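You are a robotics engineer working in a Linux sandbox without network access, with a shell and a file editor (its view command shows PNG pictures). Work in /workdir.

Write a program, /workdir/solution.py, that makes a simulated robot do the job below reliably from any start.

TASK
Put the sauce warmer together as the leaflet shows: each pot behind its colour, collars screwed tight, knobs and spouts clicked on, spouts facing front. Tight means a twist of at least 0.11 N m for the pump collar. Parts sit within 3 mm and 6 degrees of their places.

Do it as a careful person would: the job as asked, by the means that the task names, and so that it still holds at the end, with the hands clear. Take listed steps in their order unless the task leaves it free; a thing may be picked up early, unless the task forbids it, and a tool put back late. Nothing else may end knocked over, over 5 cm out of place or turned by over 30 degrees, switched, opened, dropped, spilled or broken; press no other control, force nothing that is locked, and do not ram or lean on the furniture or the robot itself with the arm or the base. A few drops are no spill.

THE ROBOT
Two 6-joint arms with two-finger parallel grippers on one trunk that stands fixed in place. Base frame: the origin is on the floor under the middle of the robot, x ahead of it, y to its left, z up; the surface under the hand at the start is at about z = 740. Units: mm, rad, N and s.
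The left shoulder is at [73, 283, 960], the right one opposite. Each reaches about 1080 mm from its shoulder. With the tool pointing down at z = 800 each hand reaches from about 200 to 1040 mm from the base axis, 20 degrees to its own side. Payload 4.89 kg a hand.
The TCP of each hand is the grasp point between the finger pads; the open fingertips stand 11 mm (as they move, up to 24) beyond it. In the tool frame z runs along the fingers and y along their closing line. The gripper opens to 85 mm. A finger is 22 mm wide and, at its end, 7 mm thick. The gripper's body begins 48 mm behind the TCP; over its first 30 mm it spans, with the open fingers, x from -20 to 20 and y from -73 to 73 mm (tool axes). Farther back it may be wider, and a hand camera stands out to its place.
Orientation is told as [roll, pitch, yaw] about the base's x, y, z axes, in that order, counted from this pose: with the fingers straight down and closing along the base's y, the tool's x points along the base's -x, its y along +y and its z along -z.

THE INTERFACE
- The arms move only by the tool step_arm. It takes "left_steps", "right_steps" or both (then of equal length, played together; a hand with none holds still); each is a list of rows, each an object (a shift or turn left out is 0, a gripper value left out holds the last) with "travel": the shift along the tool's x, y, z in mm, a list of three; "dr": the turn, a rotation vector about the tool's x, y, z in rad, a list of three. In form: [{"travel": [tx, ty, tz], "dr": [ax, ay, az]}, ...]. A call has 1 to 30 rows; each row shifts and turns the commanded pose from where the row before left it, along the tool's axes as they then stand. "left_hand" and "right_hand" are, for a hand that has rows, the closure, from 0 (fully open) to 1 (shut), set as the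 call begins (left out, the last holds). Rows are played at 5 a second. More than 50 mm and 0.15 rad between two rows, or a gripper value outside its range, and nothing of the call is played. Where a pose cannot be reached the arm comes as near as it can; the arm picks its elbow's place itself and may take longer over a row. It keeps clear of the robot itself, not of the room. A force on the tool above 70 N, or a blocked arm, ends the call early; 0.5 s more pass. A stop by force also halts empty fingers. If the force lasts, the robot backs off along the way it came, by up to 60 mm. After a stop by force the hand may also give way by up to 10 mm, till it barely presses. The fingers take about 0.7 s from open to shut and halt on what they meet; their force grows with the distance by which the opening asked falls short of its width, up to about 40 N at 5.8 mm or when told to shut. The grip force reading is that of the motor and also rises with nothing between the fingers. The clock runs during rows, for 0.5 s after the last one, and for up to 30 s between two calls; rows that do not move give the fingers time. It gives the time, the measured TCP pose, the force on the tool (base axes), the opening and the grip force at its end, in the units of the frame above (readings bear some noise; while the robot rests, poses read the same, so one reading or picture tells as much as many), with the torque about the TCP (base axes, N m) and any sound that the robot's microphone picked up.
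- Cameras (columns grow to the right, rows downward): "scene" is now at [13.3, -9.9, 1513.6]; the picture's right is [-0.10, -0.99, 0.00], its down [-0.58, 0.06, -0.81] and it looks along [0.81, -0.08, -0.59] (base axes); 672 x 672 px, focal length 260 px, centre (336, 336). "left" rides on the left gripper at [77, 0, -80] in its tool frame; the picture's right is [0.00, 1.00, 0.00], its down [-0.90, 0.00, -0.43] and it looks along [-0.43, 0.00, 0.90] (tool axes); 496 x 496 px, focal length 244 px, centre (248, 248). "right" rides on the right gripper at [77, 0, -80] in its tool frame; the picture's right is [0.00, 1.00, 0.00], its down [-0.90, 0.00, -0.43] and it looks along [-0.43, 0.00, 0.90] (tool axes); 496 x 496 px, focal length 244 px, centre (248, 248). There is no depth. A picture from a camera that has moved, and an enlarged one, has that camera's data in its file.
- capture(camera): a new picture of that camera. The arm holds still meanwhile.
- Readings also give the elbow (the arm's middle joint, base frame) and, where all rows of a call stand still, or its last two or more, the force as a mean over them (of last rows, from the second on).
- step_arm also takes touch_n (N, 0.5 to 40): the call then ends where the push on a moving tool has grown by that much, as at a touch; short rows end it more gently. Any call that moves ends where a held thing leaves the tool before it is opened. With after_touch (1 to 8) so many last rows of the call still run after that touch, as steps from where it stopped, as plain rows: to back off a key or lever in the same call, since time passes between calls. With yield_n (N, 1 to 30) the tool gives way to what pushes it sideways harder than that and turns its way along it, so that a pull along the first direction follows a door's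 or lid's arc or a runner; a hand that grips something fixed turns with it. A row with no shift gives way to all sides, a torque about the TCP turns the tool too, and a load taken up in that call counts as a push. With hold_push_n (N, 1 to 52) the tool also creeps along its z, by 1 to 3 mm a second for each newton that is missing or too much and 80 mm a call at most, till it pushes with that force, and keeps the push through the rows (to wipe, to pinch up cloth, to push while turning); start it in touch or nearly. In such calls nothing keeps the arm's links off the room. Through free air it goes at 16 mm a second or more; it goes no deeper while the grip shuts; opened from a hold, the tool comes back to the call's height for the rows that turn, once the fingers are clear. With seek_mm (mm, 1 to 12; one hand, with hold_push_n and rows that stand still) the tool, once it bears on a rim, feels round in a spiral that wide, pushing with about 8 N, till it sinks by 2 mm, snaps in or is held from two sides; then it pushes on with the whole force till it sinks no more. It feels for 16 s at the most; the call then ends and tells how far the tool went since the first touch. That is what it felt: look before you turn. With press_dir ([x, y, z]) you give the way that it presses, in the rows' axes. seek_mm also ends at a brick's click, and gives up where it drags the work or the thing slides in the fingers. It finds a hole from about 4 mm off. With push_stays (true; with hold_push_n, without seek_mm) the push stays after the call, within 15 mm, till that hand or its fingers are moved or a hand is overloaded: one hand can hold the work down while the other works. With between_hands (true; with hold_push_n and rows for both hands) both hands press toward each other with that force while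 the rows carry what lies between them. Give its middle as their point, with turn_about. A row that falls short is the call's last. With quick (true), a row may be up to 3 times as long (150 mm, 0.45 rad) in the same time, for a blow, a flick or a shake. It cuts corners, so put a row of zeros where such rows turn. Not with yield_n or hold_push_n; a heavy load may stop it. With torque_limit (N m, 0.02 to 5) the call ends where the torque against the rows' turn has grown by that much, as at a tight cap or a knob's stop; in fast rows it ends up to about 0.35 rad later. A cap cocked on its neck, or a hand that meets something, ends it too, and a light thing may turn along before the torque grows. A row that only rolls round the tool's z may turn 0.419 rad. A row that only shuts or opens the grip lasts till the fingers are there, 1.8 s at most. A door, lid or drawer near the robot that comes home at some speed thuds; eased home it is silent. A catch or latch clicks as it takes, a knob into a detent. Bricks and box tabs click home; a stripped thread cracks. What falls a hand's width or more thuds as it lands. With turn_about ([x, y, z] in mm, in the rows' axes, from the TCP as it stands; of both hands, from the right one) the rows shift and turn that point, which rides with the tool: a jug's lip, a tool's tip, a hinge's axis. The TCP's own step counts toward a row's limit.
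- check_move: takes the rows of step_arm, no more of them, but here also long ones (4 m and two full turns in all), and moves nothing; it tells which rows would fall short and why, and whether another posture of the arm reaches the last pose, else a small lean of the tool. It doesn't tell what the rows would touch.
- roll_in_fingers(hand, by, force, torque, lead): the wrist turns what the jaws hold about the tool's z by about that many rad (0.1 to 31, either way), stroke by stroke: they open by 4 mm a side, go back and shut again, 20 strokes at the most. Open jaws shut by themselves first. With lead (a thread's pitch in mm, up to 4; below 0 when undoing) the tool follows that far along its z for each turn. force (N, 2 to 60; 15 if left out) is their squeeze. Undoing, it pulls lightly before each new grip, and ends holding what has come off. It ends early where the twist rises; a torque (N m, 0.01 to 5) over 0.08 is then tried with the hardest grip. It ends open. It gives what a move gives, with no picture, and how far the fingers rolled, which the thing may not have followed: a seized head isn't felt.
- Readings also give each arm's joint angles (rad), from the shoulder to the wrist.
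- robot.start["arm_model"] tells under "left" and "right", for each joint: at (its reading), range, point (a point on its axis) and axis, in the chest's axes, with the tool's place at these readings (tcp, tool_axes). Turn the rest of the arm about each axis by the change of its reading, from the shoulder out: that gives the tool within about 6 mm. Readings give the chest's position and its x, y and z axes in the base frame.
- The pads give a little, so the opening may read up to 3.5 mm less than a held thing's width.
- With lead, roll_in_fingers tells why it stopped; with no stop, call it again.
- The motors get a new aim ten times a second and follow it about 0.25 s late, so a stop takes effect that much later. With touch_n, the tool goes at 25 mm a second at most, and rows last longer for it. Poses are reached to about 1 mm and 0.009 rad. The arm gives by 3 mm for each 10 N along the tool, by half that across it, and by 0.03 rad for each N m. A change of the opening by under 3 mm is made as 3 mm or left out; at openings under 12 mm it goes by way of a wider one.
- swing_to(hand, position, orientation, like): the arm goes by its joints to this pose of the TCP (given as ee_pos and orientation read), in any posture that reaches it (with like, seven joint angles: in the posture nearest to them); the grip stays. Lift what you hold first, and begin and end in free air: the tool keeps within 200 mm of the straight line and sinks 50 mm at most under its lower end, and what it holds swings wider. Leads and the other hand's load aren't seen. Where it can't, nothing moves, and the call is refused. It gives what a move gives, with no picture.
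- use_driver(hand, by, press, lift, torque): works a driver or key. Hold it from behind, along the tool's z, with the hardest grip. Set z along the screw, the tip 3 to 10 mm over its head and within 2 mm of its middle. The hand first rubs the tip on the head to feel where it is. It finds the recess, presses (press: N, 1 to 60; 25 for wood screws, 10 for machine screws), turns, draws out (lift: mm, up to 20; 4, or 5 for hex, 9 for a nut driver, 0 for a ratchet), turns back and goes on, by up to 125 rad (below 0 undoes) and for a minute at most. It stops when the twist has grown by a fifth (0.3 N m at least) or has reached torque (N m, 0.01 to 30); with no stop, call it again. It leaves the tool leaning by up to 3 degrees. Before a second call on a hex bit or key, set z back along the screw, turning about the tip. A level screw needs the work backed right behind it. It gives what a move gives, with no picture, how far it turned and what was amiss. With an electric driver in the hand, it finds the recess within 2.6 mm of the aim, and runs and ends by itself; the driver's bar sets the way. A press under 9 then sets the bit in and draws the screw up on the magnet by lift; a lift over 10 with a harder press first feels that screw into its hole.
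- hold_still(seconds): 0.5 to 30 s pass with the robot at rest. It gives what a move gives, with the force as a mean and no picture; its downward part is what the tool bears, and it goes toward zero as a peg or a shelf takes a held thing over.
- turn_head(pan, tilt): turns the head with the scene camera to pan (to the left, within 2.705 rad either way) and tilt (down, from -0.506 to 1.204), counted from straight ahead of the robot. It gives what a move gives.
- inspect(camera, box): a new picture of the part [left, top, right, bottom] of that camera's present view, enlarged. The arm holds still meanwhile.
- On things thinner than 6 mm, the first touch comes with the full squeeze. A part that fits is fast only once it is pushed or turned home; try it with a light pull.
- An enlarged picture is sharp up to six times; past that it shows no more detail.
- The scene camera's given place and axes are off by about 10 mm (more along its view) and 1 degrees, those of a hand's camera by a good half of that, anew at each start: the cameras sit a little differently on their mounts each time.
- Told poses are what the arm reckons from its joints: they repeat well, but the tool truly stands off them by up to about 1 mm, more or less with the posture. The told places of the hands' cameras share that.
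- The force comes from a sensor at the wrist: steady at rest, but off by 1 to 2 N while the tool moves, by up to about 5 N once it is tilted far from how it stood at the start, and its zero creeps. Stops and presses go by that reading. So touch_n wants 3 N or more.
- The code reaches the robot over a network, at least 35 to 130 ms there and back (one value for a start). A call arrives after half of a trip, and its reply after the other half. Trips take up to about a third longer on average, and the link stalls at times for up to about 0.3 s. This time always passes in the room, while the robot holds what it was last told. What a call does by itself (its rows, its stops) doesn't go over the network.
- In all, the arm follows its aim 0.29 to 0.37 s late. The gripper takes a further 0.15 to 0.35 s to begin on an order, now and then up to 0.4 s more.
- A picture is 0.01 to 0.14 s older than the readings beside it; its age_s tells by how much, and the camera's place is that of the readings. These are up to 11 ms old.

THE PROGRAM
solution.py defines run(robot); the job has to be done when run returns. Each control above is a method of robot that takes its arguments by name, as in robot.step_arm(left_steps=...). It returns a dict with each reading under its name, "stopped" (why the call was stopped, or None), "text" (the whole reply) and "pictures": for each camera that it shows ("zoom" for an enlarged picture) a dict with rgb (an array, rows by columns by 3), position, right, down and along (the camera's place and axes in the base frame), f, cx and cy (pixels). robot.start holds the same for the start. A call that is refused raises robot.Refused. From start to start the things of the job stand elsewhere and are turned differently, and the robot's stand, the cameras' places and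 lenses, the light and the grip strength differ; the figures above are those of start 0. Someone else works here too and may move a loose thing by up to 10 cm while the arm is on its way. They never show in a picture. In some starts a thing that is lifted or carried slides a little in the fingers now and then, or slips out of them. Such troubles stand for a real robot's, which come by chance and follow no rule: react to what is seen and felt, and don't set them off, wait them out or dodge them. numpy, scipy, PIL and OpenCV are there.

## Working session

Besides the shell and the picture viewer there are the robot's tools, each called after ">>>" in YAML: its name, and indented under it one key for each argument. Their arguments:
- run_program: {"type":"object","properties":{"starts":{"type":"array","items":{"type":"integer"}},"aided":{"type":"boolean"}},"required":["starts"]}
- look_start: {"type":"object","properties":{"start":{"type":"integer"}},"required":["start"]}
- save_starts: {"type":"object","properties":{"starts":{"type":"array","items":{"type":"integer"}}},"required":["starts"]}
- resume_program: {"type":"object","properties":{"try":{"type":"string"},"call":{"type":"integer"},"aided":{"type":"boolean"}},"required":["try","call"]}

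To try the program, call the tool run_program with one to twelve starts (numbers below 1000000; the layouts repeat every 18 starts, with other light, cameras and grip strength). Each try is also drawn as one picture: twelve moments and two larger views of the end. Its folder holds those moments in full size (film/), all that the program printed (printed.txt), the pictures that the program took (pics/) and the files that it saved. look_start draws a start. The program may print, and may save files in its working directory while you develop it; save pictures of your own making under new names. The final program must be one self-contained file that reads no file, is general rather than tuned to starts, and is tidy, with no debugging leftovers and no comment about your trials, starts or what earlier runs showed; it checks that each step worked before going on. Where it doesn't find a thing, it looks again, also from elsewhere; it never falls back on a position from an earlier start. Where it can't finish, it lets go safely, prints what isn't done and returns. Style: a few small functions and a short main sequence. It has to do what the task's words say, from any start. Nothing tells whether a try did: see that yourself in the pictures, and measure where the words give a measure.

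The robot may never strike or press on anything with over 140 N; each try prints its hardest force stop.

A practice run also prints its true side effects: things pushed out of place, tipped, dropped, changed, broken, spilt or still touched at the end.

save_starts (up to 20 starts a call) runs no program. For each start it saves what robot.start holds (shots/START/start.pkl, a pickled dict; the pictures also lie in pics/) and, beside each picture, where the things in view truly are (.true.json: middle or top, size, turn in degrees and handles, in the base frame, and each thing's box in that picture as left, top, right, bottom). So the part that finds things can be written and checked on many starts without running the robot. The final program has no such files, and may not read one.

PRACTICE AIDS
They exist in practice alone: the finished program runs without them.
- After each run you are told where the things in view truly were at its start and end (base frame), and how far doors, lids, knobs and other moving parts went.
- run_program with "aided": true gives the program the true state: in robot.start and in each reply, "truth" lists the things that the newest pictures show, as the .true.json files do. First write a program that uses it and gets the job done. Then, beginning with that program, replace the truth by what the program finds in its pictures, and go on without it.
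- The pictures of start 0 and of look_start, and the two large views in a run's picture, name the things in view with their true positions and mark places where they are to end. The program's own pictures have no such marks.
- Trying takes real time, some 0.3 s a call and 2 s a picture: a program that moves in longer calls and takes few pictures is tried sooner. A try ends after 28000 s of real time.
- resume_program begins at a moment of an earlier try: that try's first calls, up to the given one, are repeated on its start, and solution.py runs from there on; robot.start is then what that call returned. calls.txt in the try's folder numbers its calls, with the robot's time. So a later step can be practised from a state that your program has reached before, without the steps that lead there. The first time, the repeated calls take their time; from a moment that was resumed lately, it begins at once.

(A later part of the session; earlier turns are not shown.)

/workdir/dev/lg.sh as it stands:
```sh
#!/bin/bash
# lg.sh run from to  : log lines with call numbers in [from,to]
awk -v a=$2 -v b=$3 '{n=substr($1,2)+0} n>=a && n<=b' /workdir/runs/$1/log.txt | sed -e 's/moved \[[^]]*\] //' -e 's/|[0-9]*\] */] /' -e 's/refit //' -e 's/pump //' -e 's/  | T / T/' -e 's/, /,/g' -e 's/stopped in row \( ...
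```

```bash
cd /workdir; cat src/g_work.py
```

```text
# ---------------------------------------------------------------- fetching the parts

def confirm(bench, view, part):
    """Brings the part's pose up to date; a loose one that the picture does not show is forgotten."""
    if not refit([view], part):
        if part not in bench.seated:
            bench.forget(part)
        raise Trouble(f"the {part.shape.name} is not where it was")


def see_nipple(bench, body):
    """Finds out which way the pump body is turned."""
    view = bench.look(bench.visit(body.middle + 30 * UP, 200), body)
    confirm(bench, view, body)
    body.pose = orient(view, body.pose)
    confirm(bench, view, body)


def fit_held(views, arm):
    """The quality and pose of the best fit to the held part, which may have slid or swung between the pads."""
    fits = []
    for slide, swing in product((0, 4, 8, 13), (0, 0.12, -0.12, 0.25, -0.25)):
        if len(views) > 1 or not fits:
            guess = raised(arm.pose @ frame((-15 * swing, 0, 0), (0, swing, 0)) @ arm.hold, -slide)
            fits.append(fit(views, arm.held.shape, guess, (2, 2, 3, 0.04, 0.04, 0.08), 2.5))
    return max(fits, key=lambda hit: first(hit) - 0.004 * np.linalg.norm(hit[1][:3, 3] - arm.held.place))


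def see_held(bench, arm, doubt=False):
    """Measures how the part lies in the fingers; in doubt the other hand looks too. Gives the cameras used."""
    part, cameras = arm.held, [arm]
    views = [bench.look(arm, part, margin=12)]
    quality, pose = fit_held(views, arm)
    if doubt or quality < 0.75 or apart(pose, part.pose) > 2:
        cameras.append(bench.flank(arm))
        quality, pose = fit_held(views + [bench.look(cameras[1], part, margin=15)], arm)
    if quality < 0.8 * GOOD:
        raise Trouble(f"the {part.shape.name} is not as it should be in the fingers")
    part.pose = pose
    arm.take(part)
    return cameras


def pick_up(bench, plan):
    arm, part = plan.arm, plan.part
    fingertips = apply(part.pose @ plan.grasp, [(x, 0, fingertip(plan.step.width)) for x in (-11, 11)])
    clear = (part.cloud @ plan.way).max() - (fingertips @ plan.way).min() + 14
    arm.grip(plan.step.gape)
    bench.travel(arm, raised(shifted(part.pose @ plan.grasp, clear * plan.way), 60))
    for _ in range(2):
        confirm(bench, bench.look(arm, part, margin=20), part)
        arm.go(shifted(part.pose @ plan.grasp, clear * plan.way), stride=25)
    if arm.feel(part.pose @ plan.grasp) and arm.pose[2, 3] > (part.pose @ plan.grasp)[2, 3] + 2.5:
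        bench.forget(part)
        raise Trouble(f"the fingers met something beside the {part.shape.name}")
    arm.plan = plan
    arm.take(part)
    arm.grip(0)
    arm.check_grip()
    arm.go(raised(arm.pose, 30), stride=12)


def rests(bench, part):
    """Free poses for a part, each with its drawback: standing (a spout in a block's hole), or else on its side."""
    def distance(pose):
        return max(apart(pose, frame(arm.shoulder)) for arm in bench.arms)

    relief = Relief(bench.besides(part), int(np.abs(part.shape.cloud[:, :2]).max()) + 25)
    free = [(-distance(place), place) for place in bench.places if relief.headroom(place[None, :3, 3]) > -1]
    stands = [place @ frame(turn=yaw * UP) for _, place in distinct(free, 60)[:8] for yaw in ANY[::2]]
    holes = [(up / 4, block.pose @ upright(0, 0, 19 + up, yaw))
             for block, up, yaw in product(bench.loose(BLOCK), (0, 4, 8, 12), ANY) if abs(np.sin(yaw)) < 0.8]
    poses = holes if part.shape is SPOUT else [(0, pose) for pose in stands]
    lean, toward = lean_of(part.pose), np.arctan2(part.pose[1, 2], part.pose[0, 2])
    for yaw in toward + np.array(ANY[::3 if lean > 2.95 else 24]):
        tipped = part.shape.lying(frame(turn=(np.pi / 2 - lean) * np.array([-np.sin(yaw), np.cos(yaw), 0])) @ part.pose)
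        poses += [(np.random.uniform(6, 9), pose @ tipped) for pose in stands]
    return [(drawback + max(0, distance(pose) - 880) / 50, pose) for drawback, pose in poses]


def set_down(bench, arm):
    """Leaves the held part in a free place, and looks how it has come to rest."""
    part, plan = arm.held, replace(arm.plan, grasp=inv(arm.hold))
    rest = plan_rest(plan, Room(bench.besides(part), ()), rests(bench, part))[1]
    if rest is None:
        raise Trouble(f"there is no place for the {part.shape.name}")
    bench.travel(arm, arm.carrying(raised(rest, 40)))
    with suppress(Trouble):
        see_held(bench, arm)
    holders = [block for block in bench.loose(BLOCK) if apart(block.pose, rest) < 1]
    for block in holders:
        confirm(bench, bench.look(arm, block), block)
        rest[:2, 3] = block.place[:2]
    arm.go(arm.carrying(raised(rest, 12)), stride=12)
    arm.feel(arm.carrying(raised(rest, -3)), 3)
    arm.release(plan.step.gape)
    arm.go(raised(arm.pose, 50) if plan.step is STEPS[part.shape] else arm.pose @ frame((0, 0, -45)), stride=15)
    part.pose = raised(rest, TABLE + 4 - rest[2, 3]) if holders else rest
    bench.forget(part)
    see_around(bench, part.shape, [part.pose @ frame(turn=(0, -lean, 0)) for lean in (0, 0.15, 0.3)])


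def entry(well, step):
    """The pose of the part as it first meets the one that takes it."""
    mouth = np.add(step.mouth, (0, well.y * (step.into is HOUSING), 0))
    return upright(*apply(well.parts[step.into].pose, mouth), yaw_of(well.parts[HOUSING].pose))


def unlikeness(bench, pot, well):
    """How far the pot's colour is from that of the well's label."""
    label = apply(bench.housing.pose, [(-69, well.y + y, z) for y in (-30, 0, 30) for z in (35, 57)])
    rim = apply(pot.pose, circle(43, 100))
    view = bench.head.look(np.vstack([label, rim]))
    return np.square(colour_at(view, label) - colour_at(view, rim)).sum()


def choose(bench, step, well):
    """Plans which loose part goes into this well, leaving a fitting one for the other."""
    wells = [well] + [other for other in bench.wells if other is not well and step.shape not in other.parts]
    if len(bench.loose(step.shape)) < (len(wells) if step.shape is POT else 1):
        raise Trouble(f"a {step.shape.name} is nowhere to be seen")

    def transfer(part, into):
        goal = raised(entry(into, step), -step.depth)
        return plan_transfer(bench.arms, bench.things, part, goal, into.parts.values())

    def cost(plans):
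        if step.shape is POT and len(wells) > 1:
            bench.park()
            return sum(unlikeness(bench, plan.part, into) for plan, into in zip(plans, wells))
        return sum(min(plan.cost, 100) for plan in plans)

    return min((list(map(transfer, parts, wells)) for parts in permutations(bench.loose(step.shape))), key=cost)[0]


def fetch(bench, step, well):
    """Takes a part for this well; one that cannot be brought there as it lies is first set down elsewhere."""
    for _ in range(4):
        plan = choose(bench, step, well)
        if step.shape is BODY and lean_of(plan.part.pose) < 0.6:
            see_nipple(bench, plan.part)
            plan = choose(bench, step, well)
        if np.isfinite(plan.cost):
            return pick_up(bench, plan)
        plan = plan_rescue(bench.arms, Room(bench.besides(plan.part), ()), plan.part, rests(bench, plan.part))
        pick_up(bench, plan)
        set_down(bench, plan.arm)
    raise Trouble(f"no hand can bring the {step.shape.name} to its place")


# ---------------------------------------------------------------- fitting the parts

def see_pump(bench, cameras, well, *shapes):
    """Brings these parts of the well up to date."""
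    parts = [well.parts[shape] for shape in shapes]
    views = [bench.look(camera, *parts) for camera in cameras + [bench.head] * (HOUSING in shapes)]
    for part in parts:
        if not refit(views, part):
            raise Trouble(f"the {well.name} {part.shape.name} is not where it should be")


def line_up(bench, arm, well, doubt):
    """Holds the part over its place, and gives the pose in which it meets it."""
    step, spin = arm.plan.step, frame(turn=arm.plan.spin * UP)
    aside = frame((0, 18 * arm.sign * (step.shape is SPOUT), HOVER))    # the spout would hide the nipple
    bench.travel(arm, arm.carrying(entry(well, step) @ aside @ spin))
    cameras = see_held(bench, arm, doubt)
    see_pump(bench, cameras, well, *{PLUNGER: (BODY, PLUNGER)}.get(step.into, (step.into,)))
    return entry(well, step) @ spin


def lower(arm, start, end):
    """Brings the held part down from start to end, and tells whether it got there."""
    part, step = arm.held, arm.plan.step
    arm.go(arm.carrying(raised(start, 12)), stride=12)
    arm.go(arm.carrying(raised(start, 5)), stride=12)
    arm.heard = ""
    arm.feel(arm.carrying(raised(end, -2 * bool(step.push))))
    arm.check_grip()
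    if start[2, 3] - part.place[2] < 4 and step.shape in (SPOUT, KNOB):
        arm.seek()
        arm.check_grip()
    if start[2, 3] - part.place[2] > 4 and step.push:
        arm.press(step.push, part.place[2] - end[2, 3])
    part.clicked = "snap" in arm.heard
    return part.clicked or (step.shape is not SPOUT and part.place[2] - end[2, 3] < 2.5)


def put_in(bench, arm, well):
    """Puts the held part in its place. A miss is tried again nearer and farther, which a picture shows least well."""
    part, step = arm.held, arm.plan.step
    for misses, offset in enumerate((0, 0, -2, 2)):
        start = line_up(bench, arm, well, doubt=misses > 0)
        start = shifted(start, offset * unit((start - arm.camera)[:3, 3] * (1, 1, 0)))
        end = raised(start, -step.depth)
        if step.shape is COLLAR:
            end[:2, 3] += (well.parts[BODY].place - entry(well, step)[:3, 3])[:2]
        if lower(arm, start, end):
            break
        arm.go(arm.carrying(raised(start, HOVER)), stride=10)
    else:
        raise Trouble(f"the {step.shape.name} does not go in")
    arm.release(step.gape)
    part.pose = raised(end, -step.sinks * (step.shape is SPRING))
    well.parts[step.shape] = part
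    arm.go(raised(arm.pose, 60), stride=20)
    if step.shape is not SPRING:
        see_pump(bench, [arm], well, step.shape)


def press_knob(bench, well):
    """Presses the knob home with the shut fingers."""
    knob, room = well.parts[KNOB], Room(bench.things, well.parts.values())
    poses = [(arm, tool_pose(knob.place + 45 * UP, arm.heading(knob.place), tilt, 0) @ frame((-min(9, 60 * tilt), 0, 0)))
             for arm, tilt in product(bench.arms, TILTS)]
    arm, pose = min(poses, key=lambda pair: room.cost(*pair, hand_shape(0, 1), 40))
    arm.grip(0)
    bench.travel(arm, pose)
    arm.heard = ""
    arm.press(32, 22)
    knob.clicked = "snap" in arm.heard
    arm.go(raised(arm.pose, 50), stride=15)
    if not knob.clicked:
        raise Trouble("the knob does not click")


def stroke(bench, well, shape, low, by, pace=0.14, push=0, limit=0.3):
    """Turns a seated part by up to this angle, and gives the twist that the hand met."""
    part, step, body = well.parts[shape], STEPS[shape], well.parts[BODY]
    part.pose = upright(*part.place, yaw_of(part.pose))
    arm, grasp, angle = plan_stroke(bench.arms, bench.things, well.parts.values(), part, low + body.place[2] - part.place[2], by)
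    arm.grip(step.gape)
    bench.travel(arm, raised(part.pose @ grasp, 45))
    see_pump(bench, [arm], well, *{BODY, shape})
    if arm.feel(upright(*part.place, yaw_of(part.pose)) @ grasp):
        raise Trouble(f"the fingers met something beside the {shape.name}")
    arm.grip(0)
    if abs(arm.opening - step.width) > 3:
        raise Trouble(f"the fingers do not hold the {shape.name}")
    up, before, options = arm.pose[2, :3], facing(arm.pose), {}
    if push:
        options = {"hold_push_n": push, "press_dir": (-up).tolist()}
        arm.play([{}] * 3, **options)
    count, rest = int(np.ceil(abs(angle) / pace)), arm.twist
    pivot = apply(inv(arm.pose), np.r_[part.place[:2], arm.pose[2, 3]])
    stopped = arm.play([{"dr": (up * angle / count).tolist()}] * count, turn_about=pivot.tolist(), torque_limit=limit, **options)
    angle, twist = facing(arm.pose) - before, limit if stopped else abs(arm.twist - rest)
    arm.release(step.gape)
    if push:
        part.pose[2, 3] = max(part.place[2] + angle / np.pi, body.place[2] + 110)
    else:
        body.pose = spun(body.pose, body.place, angle)
    arm.go(raised(arm.pose, 50), stride=20)
    return twist


def face_front(bench, well, shape, low):
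    """Turns the pump, held by this part, until its nipple faces the front."""
    for _ in range(8):
        see_nipple(bench, well.parts[BODY])
        off = wrap(yaw_of(bench.housing.pose) - yaw_of(well.parts[BODY].pose))
        if abs(off) < 0.03:
            return
        stroke(bench, well, shape, low, off)
    raise Trouble("the pump does not turn to the front")


def tighten(bench, well):
    """Runs the collar down, then turns it tight while the push keeps the pump from turning along."""
    for _ in range(18):
        if (stroke(bench, well, COLLAR, 117, -5, push=8, limit=0.085) >= 0.085
                and stroke(bench, well, COLLAR, 112, -0.6, 0.03, push=17, limit=0.23) > 0.16):
            return
    raise Trouble("the collar does not get tight")


def install(bench, step, well):
    if step.shape not in well.parts:
        if not bench.carrier:
            fetch(bench, step, well)
        put_in(bench, bench.carrier, well)
    if step.shape is BODY:
        face_front(bench, well, BODY, 101.5)
    if step.shape is COLLAR:
        tighten(bench, well)
        face_front(bench, well, COLLAR, 112)
    if step.shape is KNOB and not well.parts[KNOB].clicked:
        press_knob(bench, well)


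# ---------------------------------------------------------------- the job

def back_off(bench, keep):
    """Takes the hands off the work. A held part is set down, unless it is to be kept and is held for fitting."""
    for arm in bench.arms:
        try:
            arm.check_grip()
        except Trouble:
            bench.forget(arm.held)
            arm.held = None
        if apart(arm.pose, arm.home) > 20:
            if not arm.held:
                arm.release(max(arm.opening, min(arm.opening + 16, 54)))
            arm.move(raised(arm.pose, 40), stride=12)
    if bench.carrier and not (keep and bench.carrier.plan.spin is not None):
        set_down(bench, bench.carrier)


def persist(bench, action, *details):
    """Does the action; after a trouble it backs off, looks at everything again and starts anew."""
    for tries in range(8):
        try:
            if tries:
                back_off(bench, keep=tries % 2)
            if tries and action is not survey:
                review(bench)
            return action(bench, *details)
        except Trouble as trouble:
            print(f"{trouble}.")
    raise Trouble("it has been tried often enough")


def run(robot):
    bench = Bench(robot)
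    try:
        persist(bench, survey)
        for step, well in product(STEPS.values(), bench.wells):
            persist(bench, install, step, well)
    except Trouble as trouble:
        print(f"Not done: {trouble}.")
        with suppress(Trouble):
            back_off(bench, keep=False)
    bench.park()
```

```bash
cd /workdir; cat dev/debug.py; grep -n "RELAY\|TROUBLE\|do not hold\|DROP" runs/021_start12/log.txt | head -30; grep -n "RELAY\|TROUBLE\|do not hold\|DROP" runs/021_start13/log.txt | head
```

```text
# ================================================================ development wrapper (not part of the final program)
import time, pickle, traceback, os, re, sys
np.set_printoptions(precision=2, suppress=True, linewidth=200)
DBG = dict(n=0, t=0, truth=[], views=0, calls=0, bench=None)
def log(*a):
    with open('log.txt', 'a') as f: print(f"[{DBG['calls']}|{DBG['t']:.0f}]", *a, file=f)
def pz(p): return f"({p[0,3]:.1f},{p[1,3]:.1f},{p[2,3]:.1f} y{np.degrees(yaw_of(p)):.1f} l{np.degrees(lean_of(p)):.1f})"
KEYS = {'housing': 'housing', 'pot': ' pot', 'pump body': 'body', 'spring': 'spring', 'plunger': 'plunger', 'collar': 'collar', 'spout': 'spout', 'knob': 'knob'}
def truth_of(shape, pose):
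    ts = [t for t in DBG['truth'] if KEYS.get(shape.name, '?') in t['name']]
    if not ts: return ''
    c = apply(pose, (-25.5 if shape is SPOUT else 0, 0, shape.cloud[:, 2].max() / 2)); pose = frame((0, 0, c[2]))
    t = min(ts, key=lambda t: np.linalg.norm(c[:2] - t['centre'][:2]))
    return f" | T d({c[0]-t['centre'][0]:.1f},{c[1]-t['centre'][1]:.1f},{pose[2,3]-t['centre'][2]:.1f}) y{(t['yaw']+270)%360-180:.0f} l{t['tilt']}"
class Spy:
    def __init__(s, robot): s.robot = robot; s.start = robot.start; s.Refused = robot.Refused
    def __getattr__(s, name):
        def call(**kw):
            r = getattr(s.robot, name)(**kw); DBG['calls'] += 1; DBG['t'] = r.get('time_s', DBG['t'])
            if r.get('truth'): DBG['truth'] = r['truth']
            if DBG['t'] > DBG.get('cap', 2400): raise SystemExit('time cap')
            if name == 'step_arm':
                side = 'left' if 'left_steps' in kw else 'right'
                extra = [l[:260] for l in r['text'].split('\n') if not l.startswith(('left_', 'right_', 'chest', 'time_s', 'head pan', 'left joints', 'right joints', 'stops so far: 0'))]
                extra = '; '.join(extra).split('; the commanded')[0].replace('the force on the tool changed by as much as was asked', 'TOUCH')
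                opts = {k: (round(v, 2) if isinstance(v, float) else v) for k, v in kw.items() if not k.endswith('_steps') and not isinstance(v, list)}
                log('   .', side[0], len(kw[side + '_steps']), *(f'{k.split("_")[-1 if "hand" in k else 0]}={v}' for k, v in opts.items()), r[side + '_ee_pos'], 'F', r[side + '_contact_force'], 'M', r[side + '_moment'][2], 'w', r[side + '_opening'], extra)
            return r
        return call
def keep(views, shape, guess, pose, tag):
    DBG['views'] += 1
    d = dict(tag=tag, shape=shape.name, guess=guess, pose=pose, views=[dict(png=cv2.imencode('.png', v.rgb.astype('u1'))[1], f=v.f, centre=v.centre, camera=v.camera,
        blockers=[(b.shape.name, b.shape.boxes if b.shape.name == 'hand' else None, b.pose) for b in v.blockers]) for v in views])
    os.makedirs('v', exist_ok=True); pickle.dump(d, open(f"v/{DBG['views']:03d}.pkl", 'wb')); return DBG['views']
_fit = fit
def fit(views, shape, guess, slack, reach=3.0, mount_slack=None):
    q, pose = _fit(views, shape, guess, slack, reach, mount_slack)
    DBG.setdefault('fits', []).append((q, [copy.copy(v) for v in views], guess, pose))
    for v in DBG['fits'][-1][1]: v.blockers = list(v.blockers)
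    DBG['fits'] = DBG['fits'][-60:]
    if mount_slack is not None and reach == 2: log('calib', keep(views, shape, guess, pose, 'calib'), pz(pose), f'q{q:.2f}', truth_of(shape, pose))
    return q, pose
import copy
def traced(name, thing_of):
    inner = globals()[name]
    def outer(*a, **k):
        DBG['fits'] = []; thing = thing_of(*a); before = thing.pose.copy()
        r = None
        try: r = inner(*a, **k); return r
        finally:
            if DBG['fits']:
                q, views, guess, pose = max(DBG['fits'], key=lambda f: f[0])
                if name == 'fit_held' and r: q, pose = r
                if name == 'refit' and r: pose = thing.pose
                if name == 'see_around': q, views, guess, pose = max(DBG['fits'][-3 if thing.shape in (COLLAR, KNOB) else -1:], key=lambda f: f[0])
                log(' ', name.replace('fit_held', 'see_held' + '2' * (len(views) > 1)), thing.shape.name, keep(views, thing.shape, before, pose, name), pz(pose), 'moved', pose[:3, 3] - before[:3, 3], f'q{q:.2f}', truth_of(thing.shape, pose))
    globals()[name] = outer
traced('see_around', lambda bench, shape, guesses, *a: Thing(shape, guesses[0])); traced('refit', lambda views, thing, *a: thing); traced('fit_held', lambda views, arm, *a: arm.held)
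def announced(name, text):
    inner = globals()[name]
    def outer(*a, **k):
        log('>', name, text(*a, **k))
        try: return inner(*a, **k)
        except Trouble as t:
            if not hasattr(t, 'seen'): log('!!! TROUBLE', t); t.seen = 1
            raise
    globals()[name] = outer
def _install(b, step, well):
    if DBG.get('last') != (step.shape, well.name): DBG['last'] = (step.shape, well.name); save_state(b, step, well)
    return f'{step.shape.name} {well.name}'
def save_state(b, step, well):
    pickle.dump(dict(things=[(t.shape.name, t.pose, t.clicked, [w.name for w in b.wells if t in w.parts.values()]) for t in b.things], mounts=[a.mount for a in b.arms], biases=[a.bias for a in b.arms], places=b.places, head=b.head.camera,
        calls=DBG['calls'], step=step.shape.name, well=well.name), open(f"state_{DBG['calls']}.pkl", 'wb'))
announced('install', _install)
for _n in ('survey', 'review', 'back_off', 'press_knob', 'hunt', 'set_down', 'see_nipple', 'take_stock'): announced(_n, lambda *a, **k: '')
def dump_truth(tag):
    for t in DBG['truth']: log('   TRUTH', tag, t['name'], t['centre'], t['foot_top_z'], 'y', t['yaw'], 'l', t['tilt'])
_review = review
def review(bench):
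    DBG['reviews'] = DBG.get('reviews', 0) + 1
    if DBG['reviews'] > DBG.get('most', 7): raise SystemError('enough')
    bench.park(); r = bench.head.robot.capture(camera='scene'); dump_truth('review'); _review(bench)
_orient = orient
def orient(view, pose):
    r = _orient(view, pose); _, _, g, w = match_edges(view, OUTLET, r, 1.0); log('  orient', pz(r), f'turned {np.degrees(wrap(yaw_of(r)-yaw_of(pose))):.0f} support {np.sum(np.sqrt(w) * np.exp(-g ** 2)):.0f} of {len(g)}'); return r
announced('pick_up', lambda b, p: f'{p.arm.name} cost {p.cost:.1f} tilt {np.arccos(min(1,-p.grasp[2,2])):.2f} world {np.arcsin(-(p.part.pose@p.grasp)[2,0]):.2f} w{p.step.width:.0f} at {apply(p.grasp,(0,0,24)).round()} yaw {facing(p.part.pose@p.grasp):.2f} spin {p.spin if p.spin is None else round(p.spin, 2)} {pz(p.part.pose)}')
announced('stroke', lambda b, w, s, low, by, *a, **k: f'{s.name} by {by:.2f} {k.get("limit","")}')
_gather = gather
def gather(bench, sights, shape):
    before = list(bench.things); DBG['sure'] = []
    if DBG.get('sights') is not sights: DBG['sights'] = sights; log('sights', [keep([v], shape, upright(*c), upright(*c), 'sight') for c, v in sights])
    _gather(bench, sights, shape)
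    log('gather', shape.name, *(pz(t.pose) for t in bench.things if t not in before), [round(float(s), 2) for s, _ in distinct(DBG['sure'], 20)[:4]])
_spot_fallen = spot_fallen
def spot_fallen(view, shape, centre, half, ground):
    t0 = time.time(); r = _spot_fallen(view, shape, centre, half, ground)
    log('  spot_fallen', shape.name, keep([view], shape, upright(*centre), r[0] if r else upright(*centre), 'fallen'), 'head' if view.eye[2] > 1400 else 'hand', centre[:2].round(), f'{time.time()-t0:.0f}s', *(pz(p) for p in r[:1]), truth_of(shape, r[0]) if r else ''); return r
_sightings = sightings
def sightings(*a):
    r = _sightings(*a); DBG['sure'] += r; return r
_Bench = Bench
def Bench(robot):
    DBG['bench'] = _Bench(robot); return DBG['bench']
_run = run
def run(robot):
    try: _run(Spy(robot))
    except BaseException: log('!!! CRASH', traceback.format_exc()); raise
    r = DBG['bench'].head.robot.capture(camera='scene'); dump_truth('end'); log('END')
_unlikeness = unlikeness
def unlikeness(bench, pot, well):
    r = _unlikeness(bench, pot, well); log('unlikeness', pz(pot.pose), well.name, round(float(r), 2)); return r
68:[71|140] !!! TROUBLE the fingers do not hold the pot
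135:[121|198]   RELAY pump body
233:[200|374]   DROP spring (821.6,442.2,820.8 y0.0 l0.1)
236:[202|377] !!! TROUBLE the fingers do not hold the spring
525:[447|887]   DROP collar (741.0,19.2,811.0 y-0.3 l0.1)
528:[449|891] !!! TROUBLE the fingers do not hold the collar
746:[625|1229]   DROP spout (811.8,335.9,841.9 y-4.8 l0.6)
749:[627|1232] !!! TROUBLE the fingers do not hold the spout
820:[683|1349] !!! TROUBLE the fingers do not hold the spout
917:[767|1592] !!! TROUBLE the draining block is not where it was
923:[770|1598] !!! TROUBLE there is no place for the spout
929:[773|1602] !!! TROUBLE there is no place for the spout
935:[776|1606] !!! TROUBLE there is no place for the spout
978:[804|1675] !!! TROUBLE the spout is not where it was
1125:[944|2299] !!! TROUBLE the spout is not where it was
81:[80|161]   RELAY pump body
92:[89|194] !!! TROUBLE the fingers do not hold the pump body
157:[137|288] !!! TROUBLE the fingers do not hold the pump body
367:[309|632]   DROP plunger (766.6,-307.1,801.8 y-8.5 l0.1)
370:[311|635] !!! TROUBLE the fingers do not hold the plunger
416:[344|685] !!! TROUBLE the plunger is not where it was
476:[390|764] !!! TROUBLE the fingers do not hold the plunger
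678:[597|1337] !!! TROUBLE a plunger is nowhere to be seen
880:[804|1884] !!! TROUBLE a plunger is nowhere to be seen
944:[857|1994] !!! TROUBLE the plunger is not where it was
```

```bash
cd /workdir; dev/lg.sh 021_start12 58 100; echo ------; dev/lg.sh 021_start13 76 160
```

```text
[58] . r 1 hand=0.67 [875.3,52.7,853.6] F [-0.3,-0.6,-0.2] M 0.03 w 28.1 
[59] . r 5 [875.4,52.5,911.9] F [0.4,-0.1,-0.7] M 0.0 w 28.1 
[60] pot 17 (860.0,91.1,751.8 y13.1 l0.1) q1.00 Td(-0.1,-0.9,-0.2) y-7 l0
[60] > install pot right
[60] > pick_up left cost 0.4 tilt 0.38 world 0.38 w4 at [ -7. -43.  79.] yaw -0.26 spin -0.52 (914.5,290.9,740.0 y0.1 l0.0)
[61] . l 1 hand=0.67 [791.4,219.9,1079.5] F [0.5,-0.9,2.8] M 0.0 w 28.1 
[62] . r 27 [382.2,-600.4,1053.0] F [0.8,-0.2,-0.2] M 0.03 w 28.1 
[63] . l 13 [898.8,251.5,941.1] F [0.2,-0.5,1.9] M 0.04 w 28.1 
[64] pot 18 (914.5,291.2,740.4 y-0.1 l0.1) q1.00 Td(0.4,-0.8,0.4) y-30 l0
[65] . l 4 [897.8,251.1,880.5] F [0.8,-0.1,2.3] M 0.01 w 28.1 
[66] pot 19 (914.5,291.0,740.1 y-0.2 l0.1) q1.00 Td(0.4,-1.0,0.1) y-30 l0
[67] . l 2 [898.6,250.4,880.1] F [1.1,0.3,2.5] M -0.01 w 28.1 
[68] . l 14 touch=4 [898.4,250.7,841.6] F [0.7,-0.2,2.0] M 0.01 w 28.1 
[69] . l 1 hand=1.0 [898.4,250.6,841.6] F [0.6,-0.3,1.7] M 0.01 w 5.1 
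[70] . l 4 [898.3,251.3,871.4] F [1.0,0.2,0.3] M -0.02 w 5.1 
[71] . l 16 [891.6,196.0,976.3] F [0.8,0.2,1.7] M -0.03 w 0.0 heard: thud; row6 the held thing left the tool
[71] !!! TROUBLE the fingers do not hold the pot
[71] > back_off 
[72] . l 1 hand=0.81 [891.7,196.0,975.9] F [0.9,-0.2,2.0] M 0.0 w 15.9 
[73] . l 5 [891.9,196.0,1016.3] F [0.6,0.1,1.2] M -0.03 w 15.9 
[74] . l 23 [379.1,599.4,1052.9] F [0.8,-0.4,0.2] M 0.0 w 15.9 
[75] TRUTH review sauce warmer housing [873.0,32.0,780.0] [740.0,820.0] y -77.0 l 0
[75] TRUTH review brown sauce pot [860.0,92.0,802.0] [752.0,852.0] y -97.0 l 0
[75] TRUTH review body [901.0,483.0,801.0] [740.0,862.0] y -5.0 l 0
[75] TRUTH review spring [822.0,443.0,775.0] [740.0,810.0] y 161.0 l 0
[75] TRUTH review plunger [809.0,285.0,786.0] [744.0,829.0] y -95.0 l 0
[75] TRUTH review orange sauce pot [926.0,310.0,790.0] [740.0,840.0] y -119.0 l 0
[75] TRUTH review body [790.0,-364.0,801.0] [740.0,862.0] y 117.0 l 0
[75] TRUTH review spring [669.0,15.0,775.0] [740.0,810.0] y 74.0 l 0
[75] TRUTH review plunger [798.0,-208.0,786.0] [744.0,829.0] y -84.0 l 0
[75] TRUTH review collar [690.0,83.0,748.0] [740.0,756.0] y -73.0 l 0
[75] TRUTH review spout [787.0,338.0,785.0] [764.0,806.0] y -95.0 l 0
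[75] TRUTH review knob [727.0,215.0,753.0] [740.0,766.0] y -67.0 l 0
[75] TRUTH review collar [742.0,21.0,748.0] [740.0,756.0] y -91.0 l 0
[75] TRUTH review spout [778.0,-262.0,785.0] [764.0,806.0] y -84.0 l 0
[75] TRUTH review knob [725.0,-112.0,753.0] [740.0,766.0] y -145.0 l 0
[75] > review 
[76] housing 20 (873.2,31.2,740.0 y12.7 l0.1) q0.99 Td(0.2,-0.8,-1.6) y13 l0
[77] draining block 21 (808.7,283.6,740.0 y-4.7 l0.0) q0.72 
[78] draining block 22 (797.4,-208.6,740.1 y5.6 l0.1) q0.74 
[79] body 23 (788.6,-365.5,740.0 y5.7 l0.1) q0.85 Td(-1.3,-1.5,0.0) y-153 l0
[80] body 24 (901.7,481.6,740.0 y-3.3 l0.1) q0.81 Td(0.8,-1.4,-0.0) y85 l0
[81] spring 25 (823.0,442.2,740.0 y0.0 l0.0) q0.86 Td(1.0,-0.8,-0.4) y-109 l0
[82] spring 26 (667.0,14.6,740.0 y-0.0 l0.1) q0.83 Td(-1.9,-0.4,-0.4) y164 l0
[83] plunger 27 (797.5,-208.5,744.0 y5.7 l0.0) q0.93 Td(-0.5,-0.5,0.5) y6 l0
[84] plunger 28 (808.8,283.6,744.0 y-4.9 l0.0) q0.95 Td(-0.2,-1.4,0.5) y-5 l0
[85] collar 29 (689.6,81.9,740.0 y-0.2 l0.0) q0.99 Td(-0.4,-1.1,0.0) y17 l0
[86] collar 30 (741.4,20.1,740.0 y-0.3 l0.0) q1.00 Td(-0.6,-0.9,-0.0) y-1 l0
[87] spout 31 (802.6,-260.3,764.0 y5.8 l0.0) q0.94 Td(-0.8,-0.9,-1.5) y6 l0
[88] spout 32 (813.0,335.4,764.0 y-5.0 l0.0) q0.92 Td(0.6,-0.3,-1.5) y-5 l0
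[89] knob 33 (724.8,-113.1,739.9 y-0.2 l0.1) q0.99 Td(-0.2,-1.1,-0.4) y-55 l0
[90] knob 34 (727.1,213.8,740.0 y0.3 l0.1) q0.96 Td(0.1,-1.2,-0.4) y23 l0
[90] > take_stock 
[98] sights [35,36,37,38,39,40,41,42]
[98] gather pot (925.8,308.8,740.0 y0.0 l0.0) [0.86,0.63,0.33,0.26]
[98] > install pot right
[98] > pick_up left cost 0.4 tilt 0.38 world 0.38 w4 at [ -7. -43.  79.] yaw -0.26 spin -0.52 (925.8,308.8,740.0 y0.0 l0.0)
[99] . l 1 hand=0.67 [379.2,599.5,1052.9] F [0.9,-0.5,0.1] M 0.0 w 28.1 
[100] . l 22 [908.6,266.8,942.0] F [0.8,-0.2,1.7] M 0.0 w 28.1 
------
[76] . l 1 hand=0.67 [839.8,-109.5,854.4] F [-0.2,1.0,0.6] M -0.03 w 28.0 
[77] . l 5 [839.5,-109.6,913.7] F [0.1,0.8,-0.4] M -0.06 w 28.0 
[78] pot 21 (871.0,-81.4,751.8 y-28.0 l0.1) q1.00 Td(-0.1,0.5,-0.2) y73 l0
[78] > install body left
[78] > see_nipple 
[79] . l 18 [963.4,371.8,943.8] F [0.2,0.0,0.0] M 0.0 w 28.0 
[80] body 22 (963.2,364.5,739.5 y3.9 l0.1) q0.82 Td(0.2,0.4,-0.5) y104 l0
[80] orient (963.2,364.5,739.5 y104.2 l0.1) turned 100 support 37 of 46
[80] body 23 (963.3,364.5,739.5 y104.0 l0.1) q0.91 Td(0.3,0.4,-0.5) y104 l0
[80] RELAY body
[80] > pick_up left cost 0.2 tilt 0.25 world 0.25 w28 at [ -0.  -0. 104.] yaw -0.28 spin None (963.3,364.5,739.5 y104.0 l0.1)
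[81] . l 1 hand=0.51 [963.4,371.6,943.9] F [0.4,0.2,-0.1] M -0.01 w 41.9 
[82] . l 8 [958.0,365.6,961.9] F [0.4,0.6,0.2] M -0.04 w 41.9 
[83] body 24 (963.6,364.5,739.7 y104.0 l0.1) q0.92 Td(0.6,0.4,-0.3) y104 l0
[84] . l 4 [958.2,366.5,901.7] F [0.2,0.7,0.4] M -0.02 w 41.9 
[85] body 25 (963.8,364.3,739.7 y104.0 l0.1) q0.92 Td(0.6,0.2,-0.3) y104 l0
[86] . l 2 [958.0,365.7,901.6] F [0.3,0.6,0.2] M -0.02 w 41.9 
[87] . l 13 touch=4 [957.8,365.5,868.3] F [0.1,0.4,0.2] M -0.01 w 41.9 
[88] . l 1 hand=1.0 [957.8,365.7,868.4] F [0.6,0.6,0.2] M 0.0 w 28.0 
[89] . l 4 [958.0,365.4,898.3] F [0.2,1.3,0.4] M -0.05 w 0.0 row4 the held thing left the tool
[89] !!! TROUBLE the fingers do not hold the body
[89] > back_off 
[90] . l 1 hand=0.81 [958.0,365.3,898.3] F [0.1,0.7,0.0] M -0.03 w 16.0 
[91] . l 5 [957.6,365.5,938.4] F [0.1,0.8,-0.2] M -0.06 w 16.0 
[92] . l 22 [379.9,599.5,1054.0] F [1.0,0.0,0.3] M 0.01 w 16.0 
[93] TRUTH review sauce warmer housing [853.0,-24.0,780.0] [740.0,820.0] y -73.0 l 0
[93] TRUTH review brown sauce pot [835.0,34.0,802.0] [752.0,852.0] y -81.0 l 0
[93] TRUTH review body [962.0,365.0,801.0] [740.0,862.0] y 14.0 l 0
[93] TRUTH review spring [817.0,366.0,775.0] [740.0,810.0] y 132.0 l 0
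[93] TRUTH review plunger [714.0,262.0,786.0] [744.0,829.0] y -77.0 l 0
[93] TRUTH review orange sauce pot [871.0,-82.0,802.0] [752.0,852.0] y -17.0 l 0
[93] TRUTH review body [893.0,-404.0,801.0] [740.0,862.0] y 124.0 l 0
[93] TRUTH review spring [626.0,-182.0,775.0] [740.0,810.0] y -164.0 l 0
[93] TRUTH review plunger [766.0,-307.0,786.0] [744.0,829.0] y -96.0 l 0
[93] TRUTH review collar [642.0,0.0,748.0] [740.0,756.0] y -104.0 l 0
[93] TRUTH review spout [677.0,306.0,785.0] [764.0,806.0] y -77.0 l 0
[93] TRUTH review knob [639.0,139.0,753.0] [740.0,766.0] y -72.0 l 0
[93] TRUTH review collar [667.0,-61.0,748.0] [740.0,756.0] y 172.0 l 0
[93] TRUTH review spout [735.0,-355.0,785.0] [764.0,806.0] y -96.0 l 0
[93] TRUTH review knob [678.0,-198.0,753.0] [740.0,766.0] y -56.0 l 0
[93] > review 
[94] housing 26 (852.9,-23.8,740.3 y17.2 l0.1) q0.86 Td(-0.0,0.2,-1.4) y17 l0
[95] draining block 27 (764.6,-311.4,740.0 y-7.1 l0.2) q0.71 
[96] draining block 28 (714.5,266.4,740.0 y13.3 l0.1) q0.76 
[97] body 29 (894.6,-409.7,740.0 y6.3 l0.9) q0.60 Td(1.0,-6.5,0.0) y-146 l0
[98] spring 30 (619.8,-183.4,740.0 y0.0 l0.3) q0.83 Td(-6.3,-1.6,-0.4) y-74 l0
[99] spring 31 (820.7,375.0,740.0 y-0.0 l0.1) q0.91 Td(3.7,9.0,-0.4) y-138 l0
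[100] plunger 32 (763.4,-310.7,744.0 y-8.0 l0.4) q0.91 Td(-2.7,-4.0,0.5) y-6 l0
[101] plunger 33 (712.9,267.6,744.0 y13.5 l0.0) q0.95 Td(-1.1,5.6,0.5) y13 l0
[102] collar 34 (636.6,0.6,740.1 y-0.0 l0.1) q0.76 Td(-5.4,0.6,0.1) y-14 l0
[103] collar 35 (662.1,-60.8,740.1 y0.1 l0.1) q0.82 Td(-4.9,0.2,0.1) y-98 l0
[104] spout 36 (756.8,-362.7,764.0 y-5.8 l0.1) q0.90 Td(-3.5,-5.2,-1.5) y-6 l0
[105] spout 37 (701.1,319.3,764.0 y17.3 l0.0) q0.57 Td(-0.3,5.7,-1.5) y13 l0
[106] knob 38 (633.6,141.6,740.0 y-0.1 l0.1) q0.78 Td(-5.4,2.6,-0.3) y18 l0
[107] knob 39 (672.5,-199.9,740.1 y0.4 l0.0) q0.86 Td(-5.5,-1.9,-0.3) y34 l0
[107] > take_stock 
[115] sights [40,41,42,43,44,45,46,47]
[115] gather body [0.4,0.37,0.19,0.19]
[116] > hunt 
[116] spot_fallen body 48 head [965. 360.] 14s (976.4,379.2,740.0 y0.0 l0.0) Td(14.4,14.2,0.0) y104 l0
[117] . l 21 [948.1,350.9,936.8] F [0.2,1.3,-0.7] M -0.03 w 16.0 
[119] . l 16 [943.9,404.0,937.0] F [0.2,0.2,0.2] M -0.02 w 16.0 
[120] see_around body 49 (969.5,373.3,748.6 y-13.5 l4.1) q0.18 Td(3.3,7.3,8.4) y104 l0
[121] . l 11 [948.5,411.3,979.1] F [0.0,0.9,-0.5] M -0.04 w 16.0 
[122] > hunt 
[122] spot_fallen body 50 hand [963. 416.] 12s (962.5,366.2,740.0 y0.0 l0.0) Td(0.5,1.2,0.0) y104 l0
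[123] . l 10 [934.0,338.3,937.9] F [0.4,1.1,-0.1] M -0.01 w 16.0 
[125] . l 16 [930.3,391.1,937.1] F [-0.4,0.4,-0.3] M -0.01 w 16.0 
[126] see_around body 51 (962.2,365.8,739.6 y-3.5 l0.2) q0.79 Td(0.1,0.6,-0.4) y104 l0
[126] > install body left
[126] > see_nipple 
[127] . l 11 [950.2,361.9,943.5] F [0.2,0.8,0.2] M -0.02 w 16.0 
[128] body 52 (961.9,365.7,739.8 y-3.5 l0.1) q0.81 Td(-0.2,0.6,-0.2) y104 l0
[128] orient (961.9,365.7,739.8 y104.8 l0.1) turned 108 support 32 of 45
[128] body 53 (961.9,365.7,739.8 y104.2 l0.1) q0.91 Td(-0.2,0.6,-0.2) y104 l0
[128] > pick_up left cost 0.8 tilt 0.50 world 0.50 w28 at [  0.  -0. 107.] yaw 1.03 spin 0.0 (961.9,365.7,739.8 y104.2 l0.1)
[129] . l 1 hand=0.51 [950.2,362.1,943.7] F [0.0,0.7,0.1] M -0.02 w 41.9 
[130] . l 16 [955.7,355.1,962.8] F [0.4,1.7,-1.0] M -0.01 w 41.9 
[131] body 54 (961.9,365.9,739.6 y104.2 l0.1) q0.85 Td(-0.0,0.8,-0.4) y104 l0
[132] . l 4 [956.6,356.0,902.0] F [0.3,1.3,-0.3] M 0.0 w 41.9 
[133] body 55 (962.3,365.7,739.7 y99.3 l0.0) q0.82 Td(0.3,0.7,-0.3) y104 l0
[134] . l 2 [955.1,357.1,903.1] F [0.5,1.8,-1.0] M -0.02 w 41.9 
[135] . l 13 touch=4 [955.7,355.9,867.2] F [0.5,1.1,-0.5] M 0.0 w 41.9 
[136] . l 1 hand=1.0 [955.6,355.9,867.3] F [0.3,1.5,-0.3] M 0.01 w 27.5 
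[137] . l 4 [955.4,356.2,897.2] F [0.7,1.6,-1.0] M -0.04 w 0.0 row4 the held thing left the tool
[137] !!! TROUBLE the fingers do not hold the body
[137] > back_off 
[138] . l 1 hand=0.81 [955.4,356.2,897.2] F [0.3,1.5,-1.2] M -0.07 w 16.0 
[139] . l 5 [955.8,356.3,937.1] F [0.7,1.6,-1.1] M -0.02 w 16.0 
[140] . l 22 [380.1,600.2,1054.5] F [0.0,-0.2,-0.5] M 0.0 w 16.0 
[141] TRUTH review sauce warmer housing [853.0,-24.0,780.0] [740.0,820.0] y -73.0 l 0
[141] TRUTH review brown sauce pot [835.0,34.0,802.0] [752.0,852.0] y -81.0 l 0
[141] TRUTH review body [959.0,370.0,801.0] [740.0,862.0] y 9.0 l 0
[141] TRUTH review spring [817.0,366.0,775.0] [740.0,810.0] y 132.0 l 0
[141] TRUTH review plunger [714.0,262.0,786.0] [744.0,829.0] y -77.0 l 0
[141] TRUTH review orange sauce pot [871.0,-82.0,802.0] [752.0,852.0] y -17.0 l 0
[141] TRUTH review body [893.0,-404.0,801.0] [740.0,862.0] y 124.0 l 0
[141] TRUTH review spring [626.0,-182.0,775.0] [740.0,810.0] y -164.0 l 0
[141] TRUTH review plunger [766.0,-307.0,786.0] [744.0,829.0] y -96.0 l 0
[141] TRUTH review collar [642.0,0.0,748.0] [740.0,756.0] y -104.0 l 0
[141] TRUTH review spout [677.0,306.0,785.0] [764.0,806.0] y -77.0 l 0
[141] TRUTH review knob [639.0,139.0,753.0] [740.0,766.0] y -72.0 l 0
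[141] TRUTH review collar [667.0,-61.0,748.0] [740.0,756.0] y 172.0 l 0
[141] TRUTH review spout [735.0,-355.0,785.0] [764.0,806.0] y -96.0 l 0
[141] TRUTH review knob [678.0,-198.0,753.0] [740.0,766.0] y -56.0 l 0
[141] > review 
[142] housing 56 (852.8,-24.0,740.3 y17.1 l0.2) q0.86 Td(-0.2,0.1,-1.3) y17 l0
[143] draining block 57 (764.7,-311.5,739.9 y-7.1 l0.3) q0.68 
[144] draining block 58 (714.5,266.4,740.0 y13.3 l0.1) q0.83 
[145] body 59 (894.5,-409.5,740.2 y6.4 l1.1) q0.63 Td(0.8,-6.4,0.2) y-146 l0
[146] spring 60 (619.2,-183.1,740.0 y0.0 l0.5) q0.87 Td(-6.8,-1.3,-0.4) y-74 l0
[147] spring 61 (820.6,374.9,740.1 y-0.0 l0.2) q0.92 Td(3.6,9.0,-0.3) y-138 l0
[148] plunger 62 (763.5,-310.4,744.1 y-8.0 l0.7) q0.98 Td(-2.7,-3.9,0.5) y-6 l0
[149] plunger 63 (712.9,267.6,744.1 y13.5 l0.0) q0.97 Td(-1.1,5.6,0.6) y13 l0
[150] collar 64 (636.5,0.6,740.2 y-0.1 l0.1) q0.78 Td(-5.5,0.6,0.2) y-14 l0
[151] collar 65 (662.1,-60.8,740.2 y0.1 l0.2) q0.83 Td(-5.0,0.2,0.2) y-98 l0
[152] spout 66 (756.9,-362.7,764.0 y-5.8 l0.1) q0.91 Td(-3.5,-5.2,-1.4) y-6 l0
[153] spout 67 (701.0,319.2,764.0 y17.3 l0.0) q0.57 Td(-0.4,5.6,-1.5) y13 l0
[154] knob 68 (633.6,141.6,740.1 y-0.1 l0.2) q0.79 Td(-5.4,2.5,-0.3) y18 l0
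[155] knob 69 (672.5,-199.9,740.1 y0.6 l0.1) q0.85 Td(-5.5,-1.9,-0.2) y34 l0
[155] > take_stock 
```

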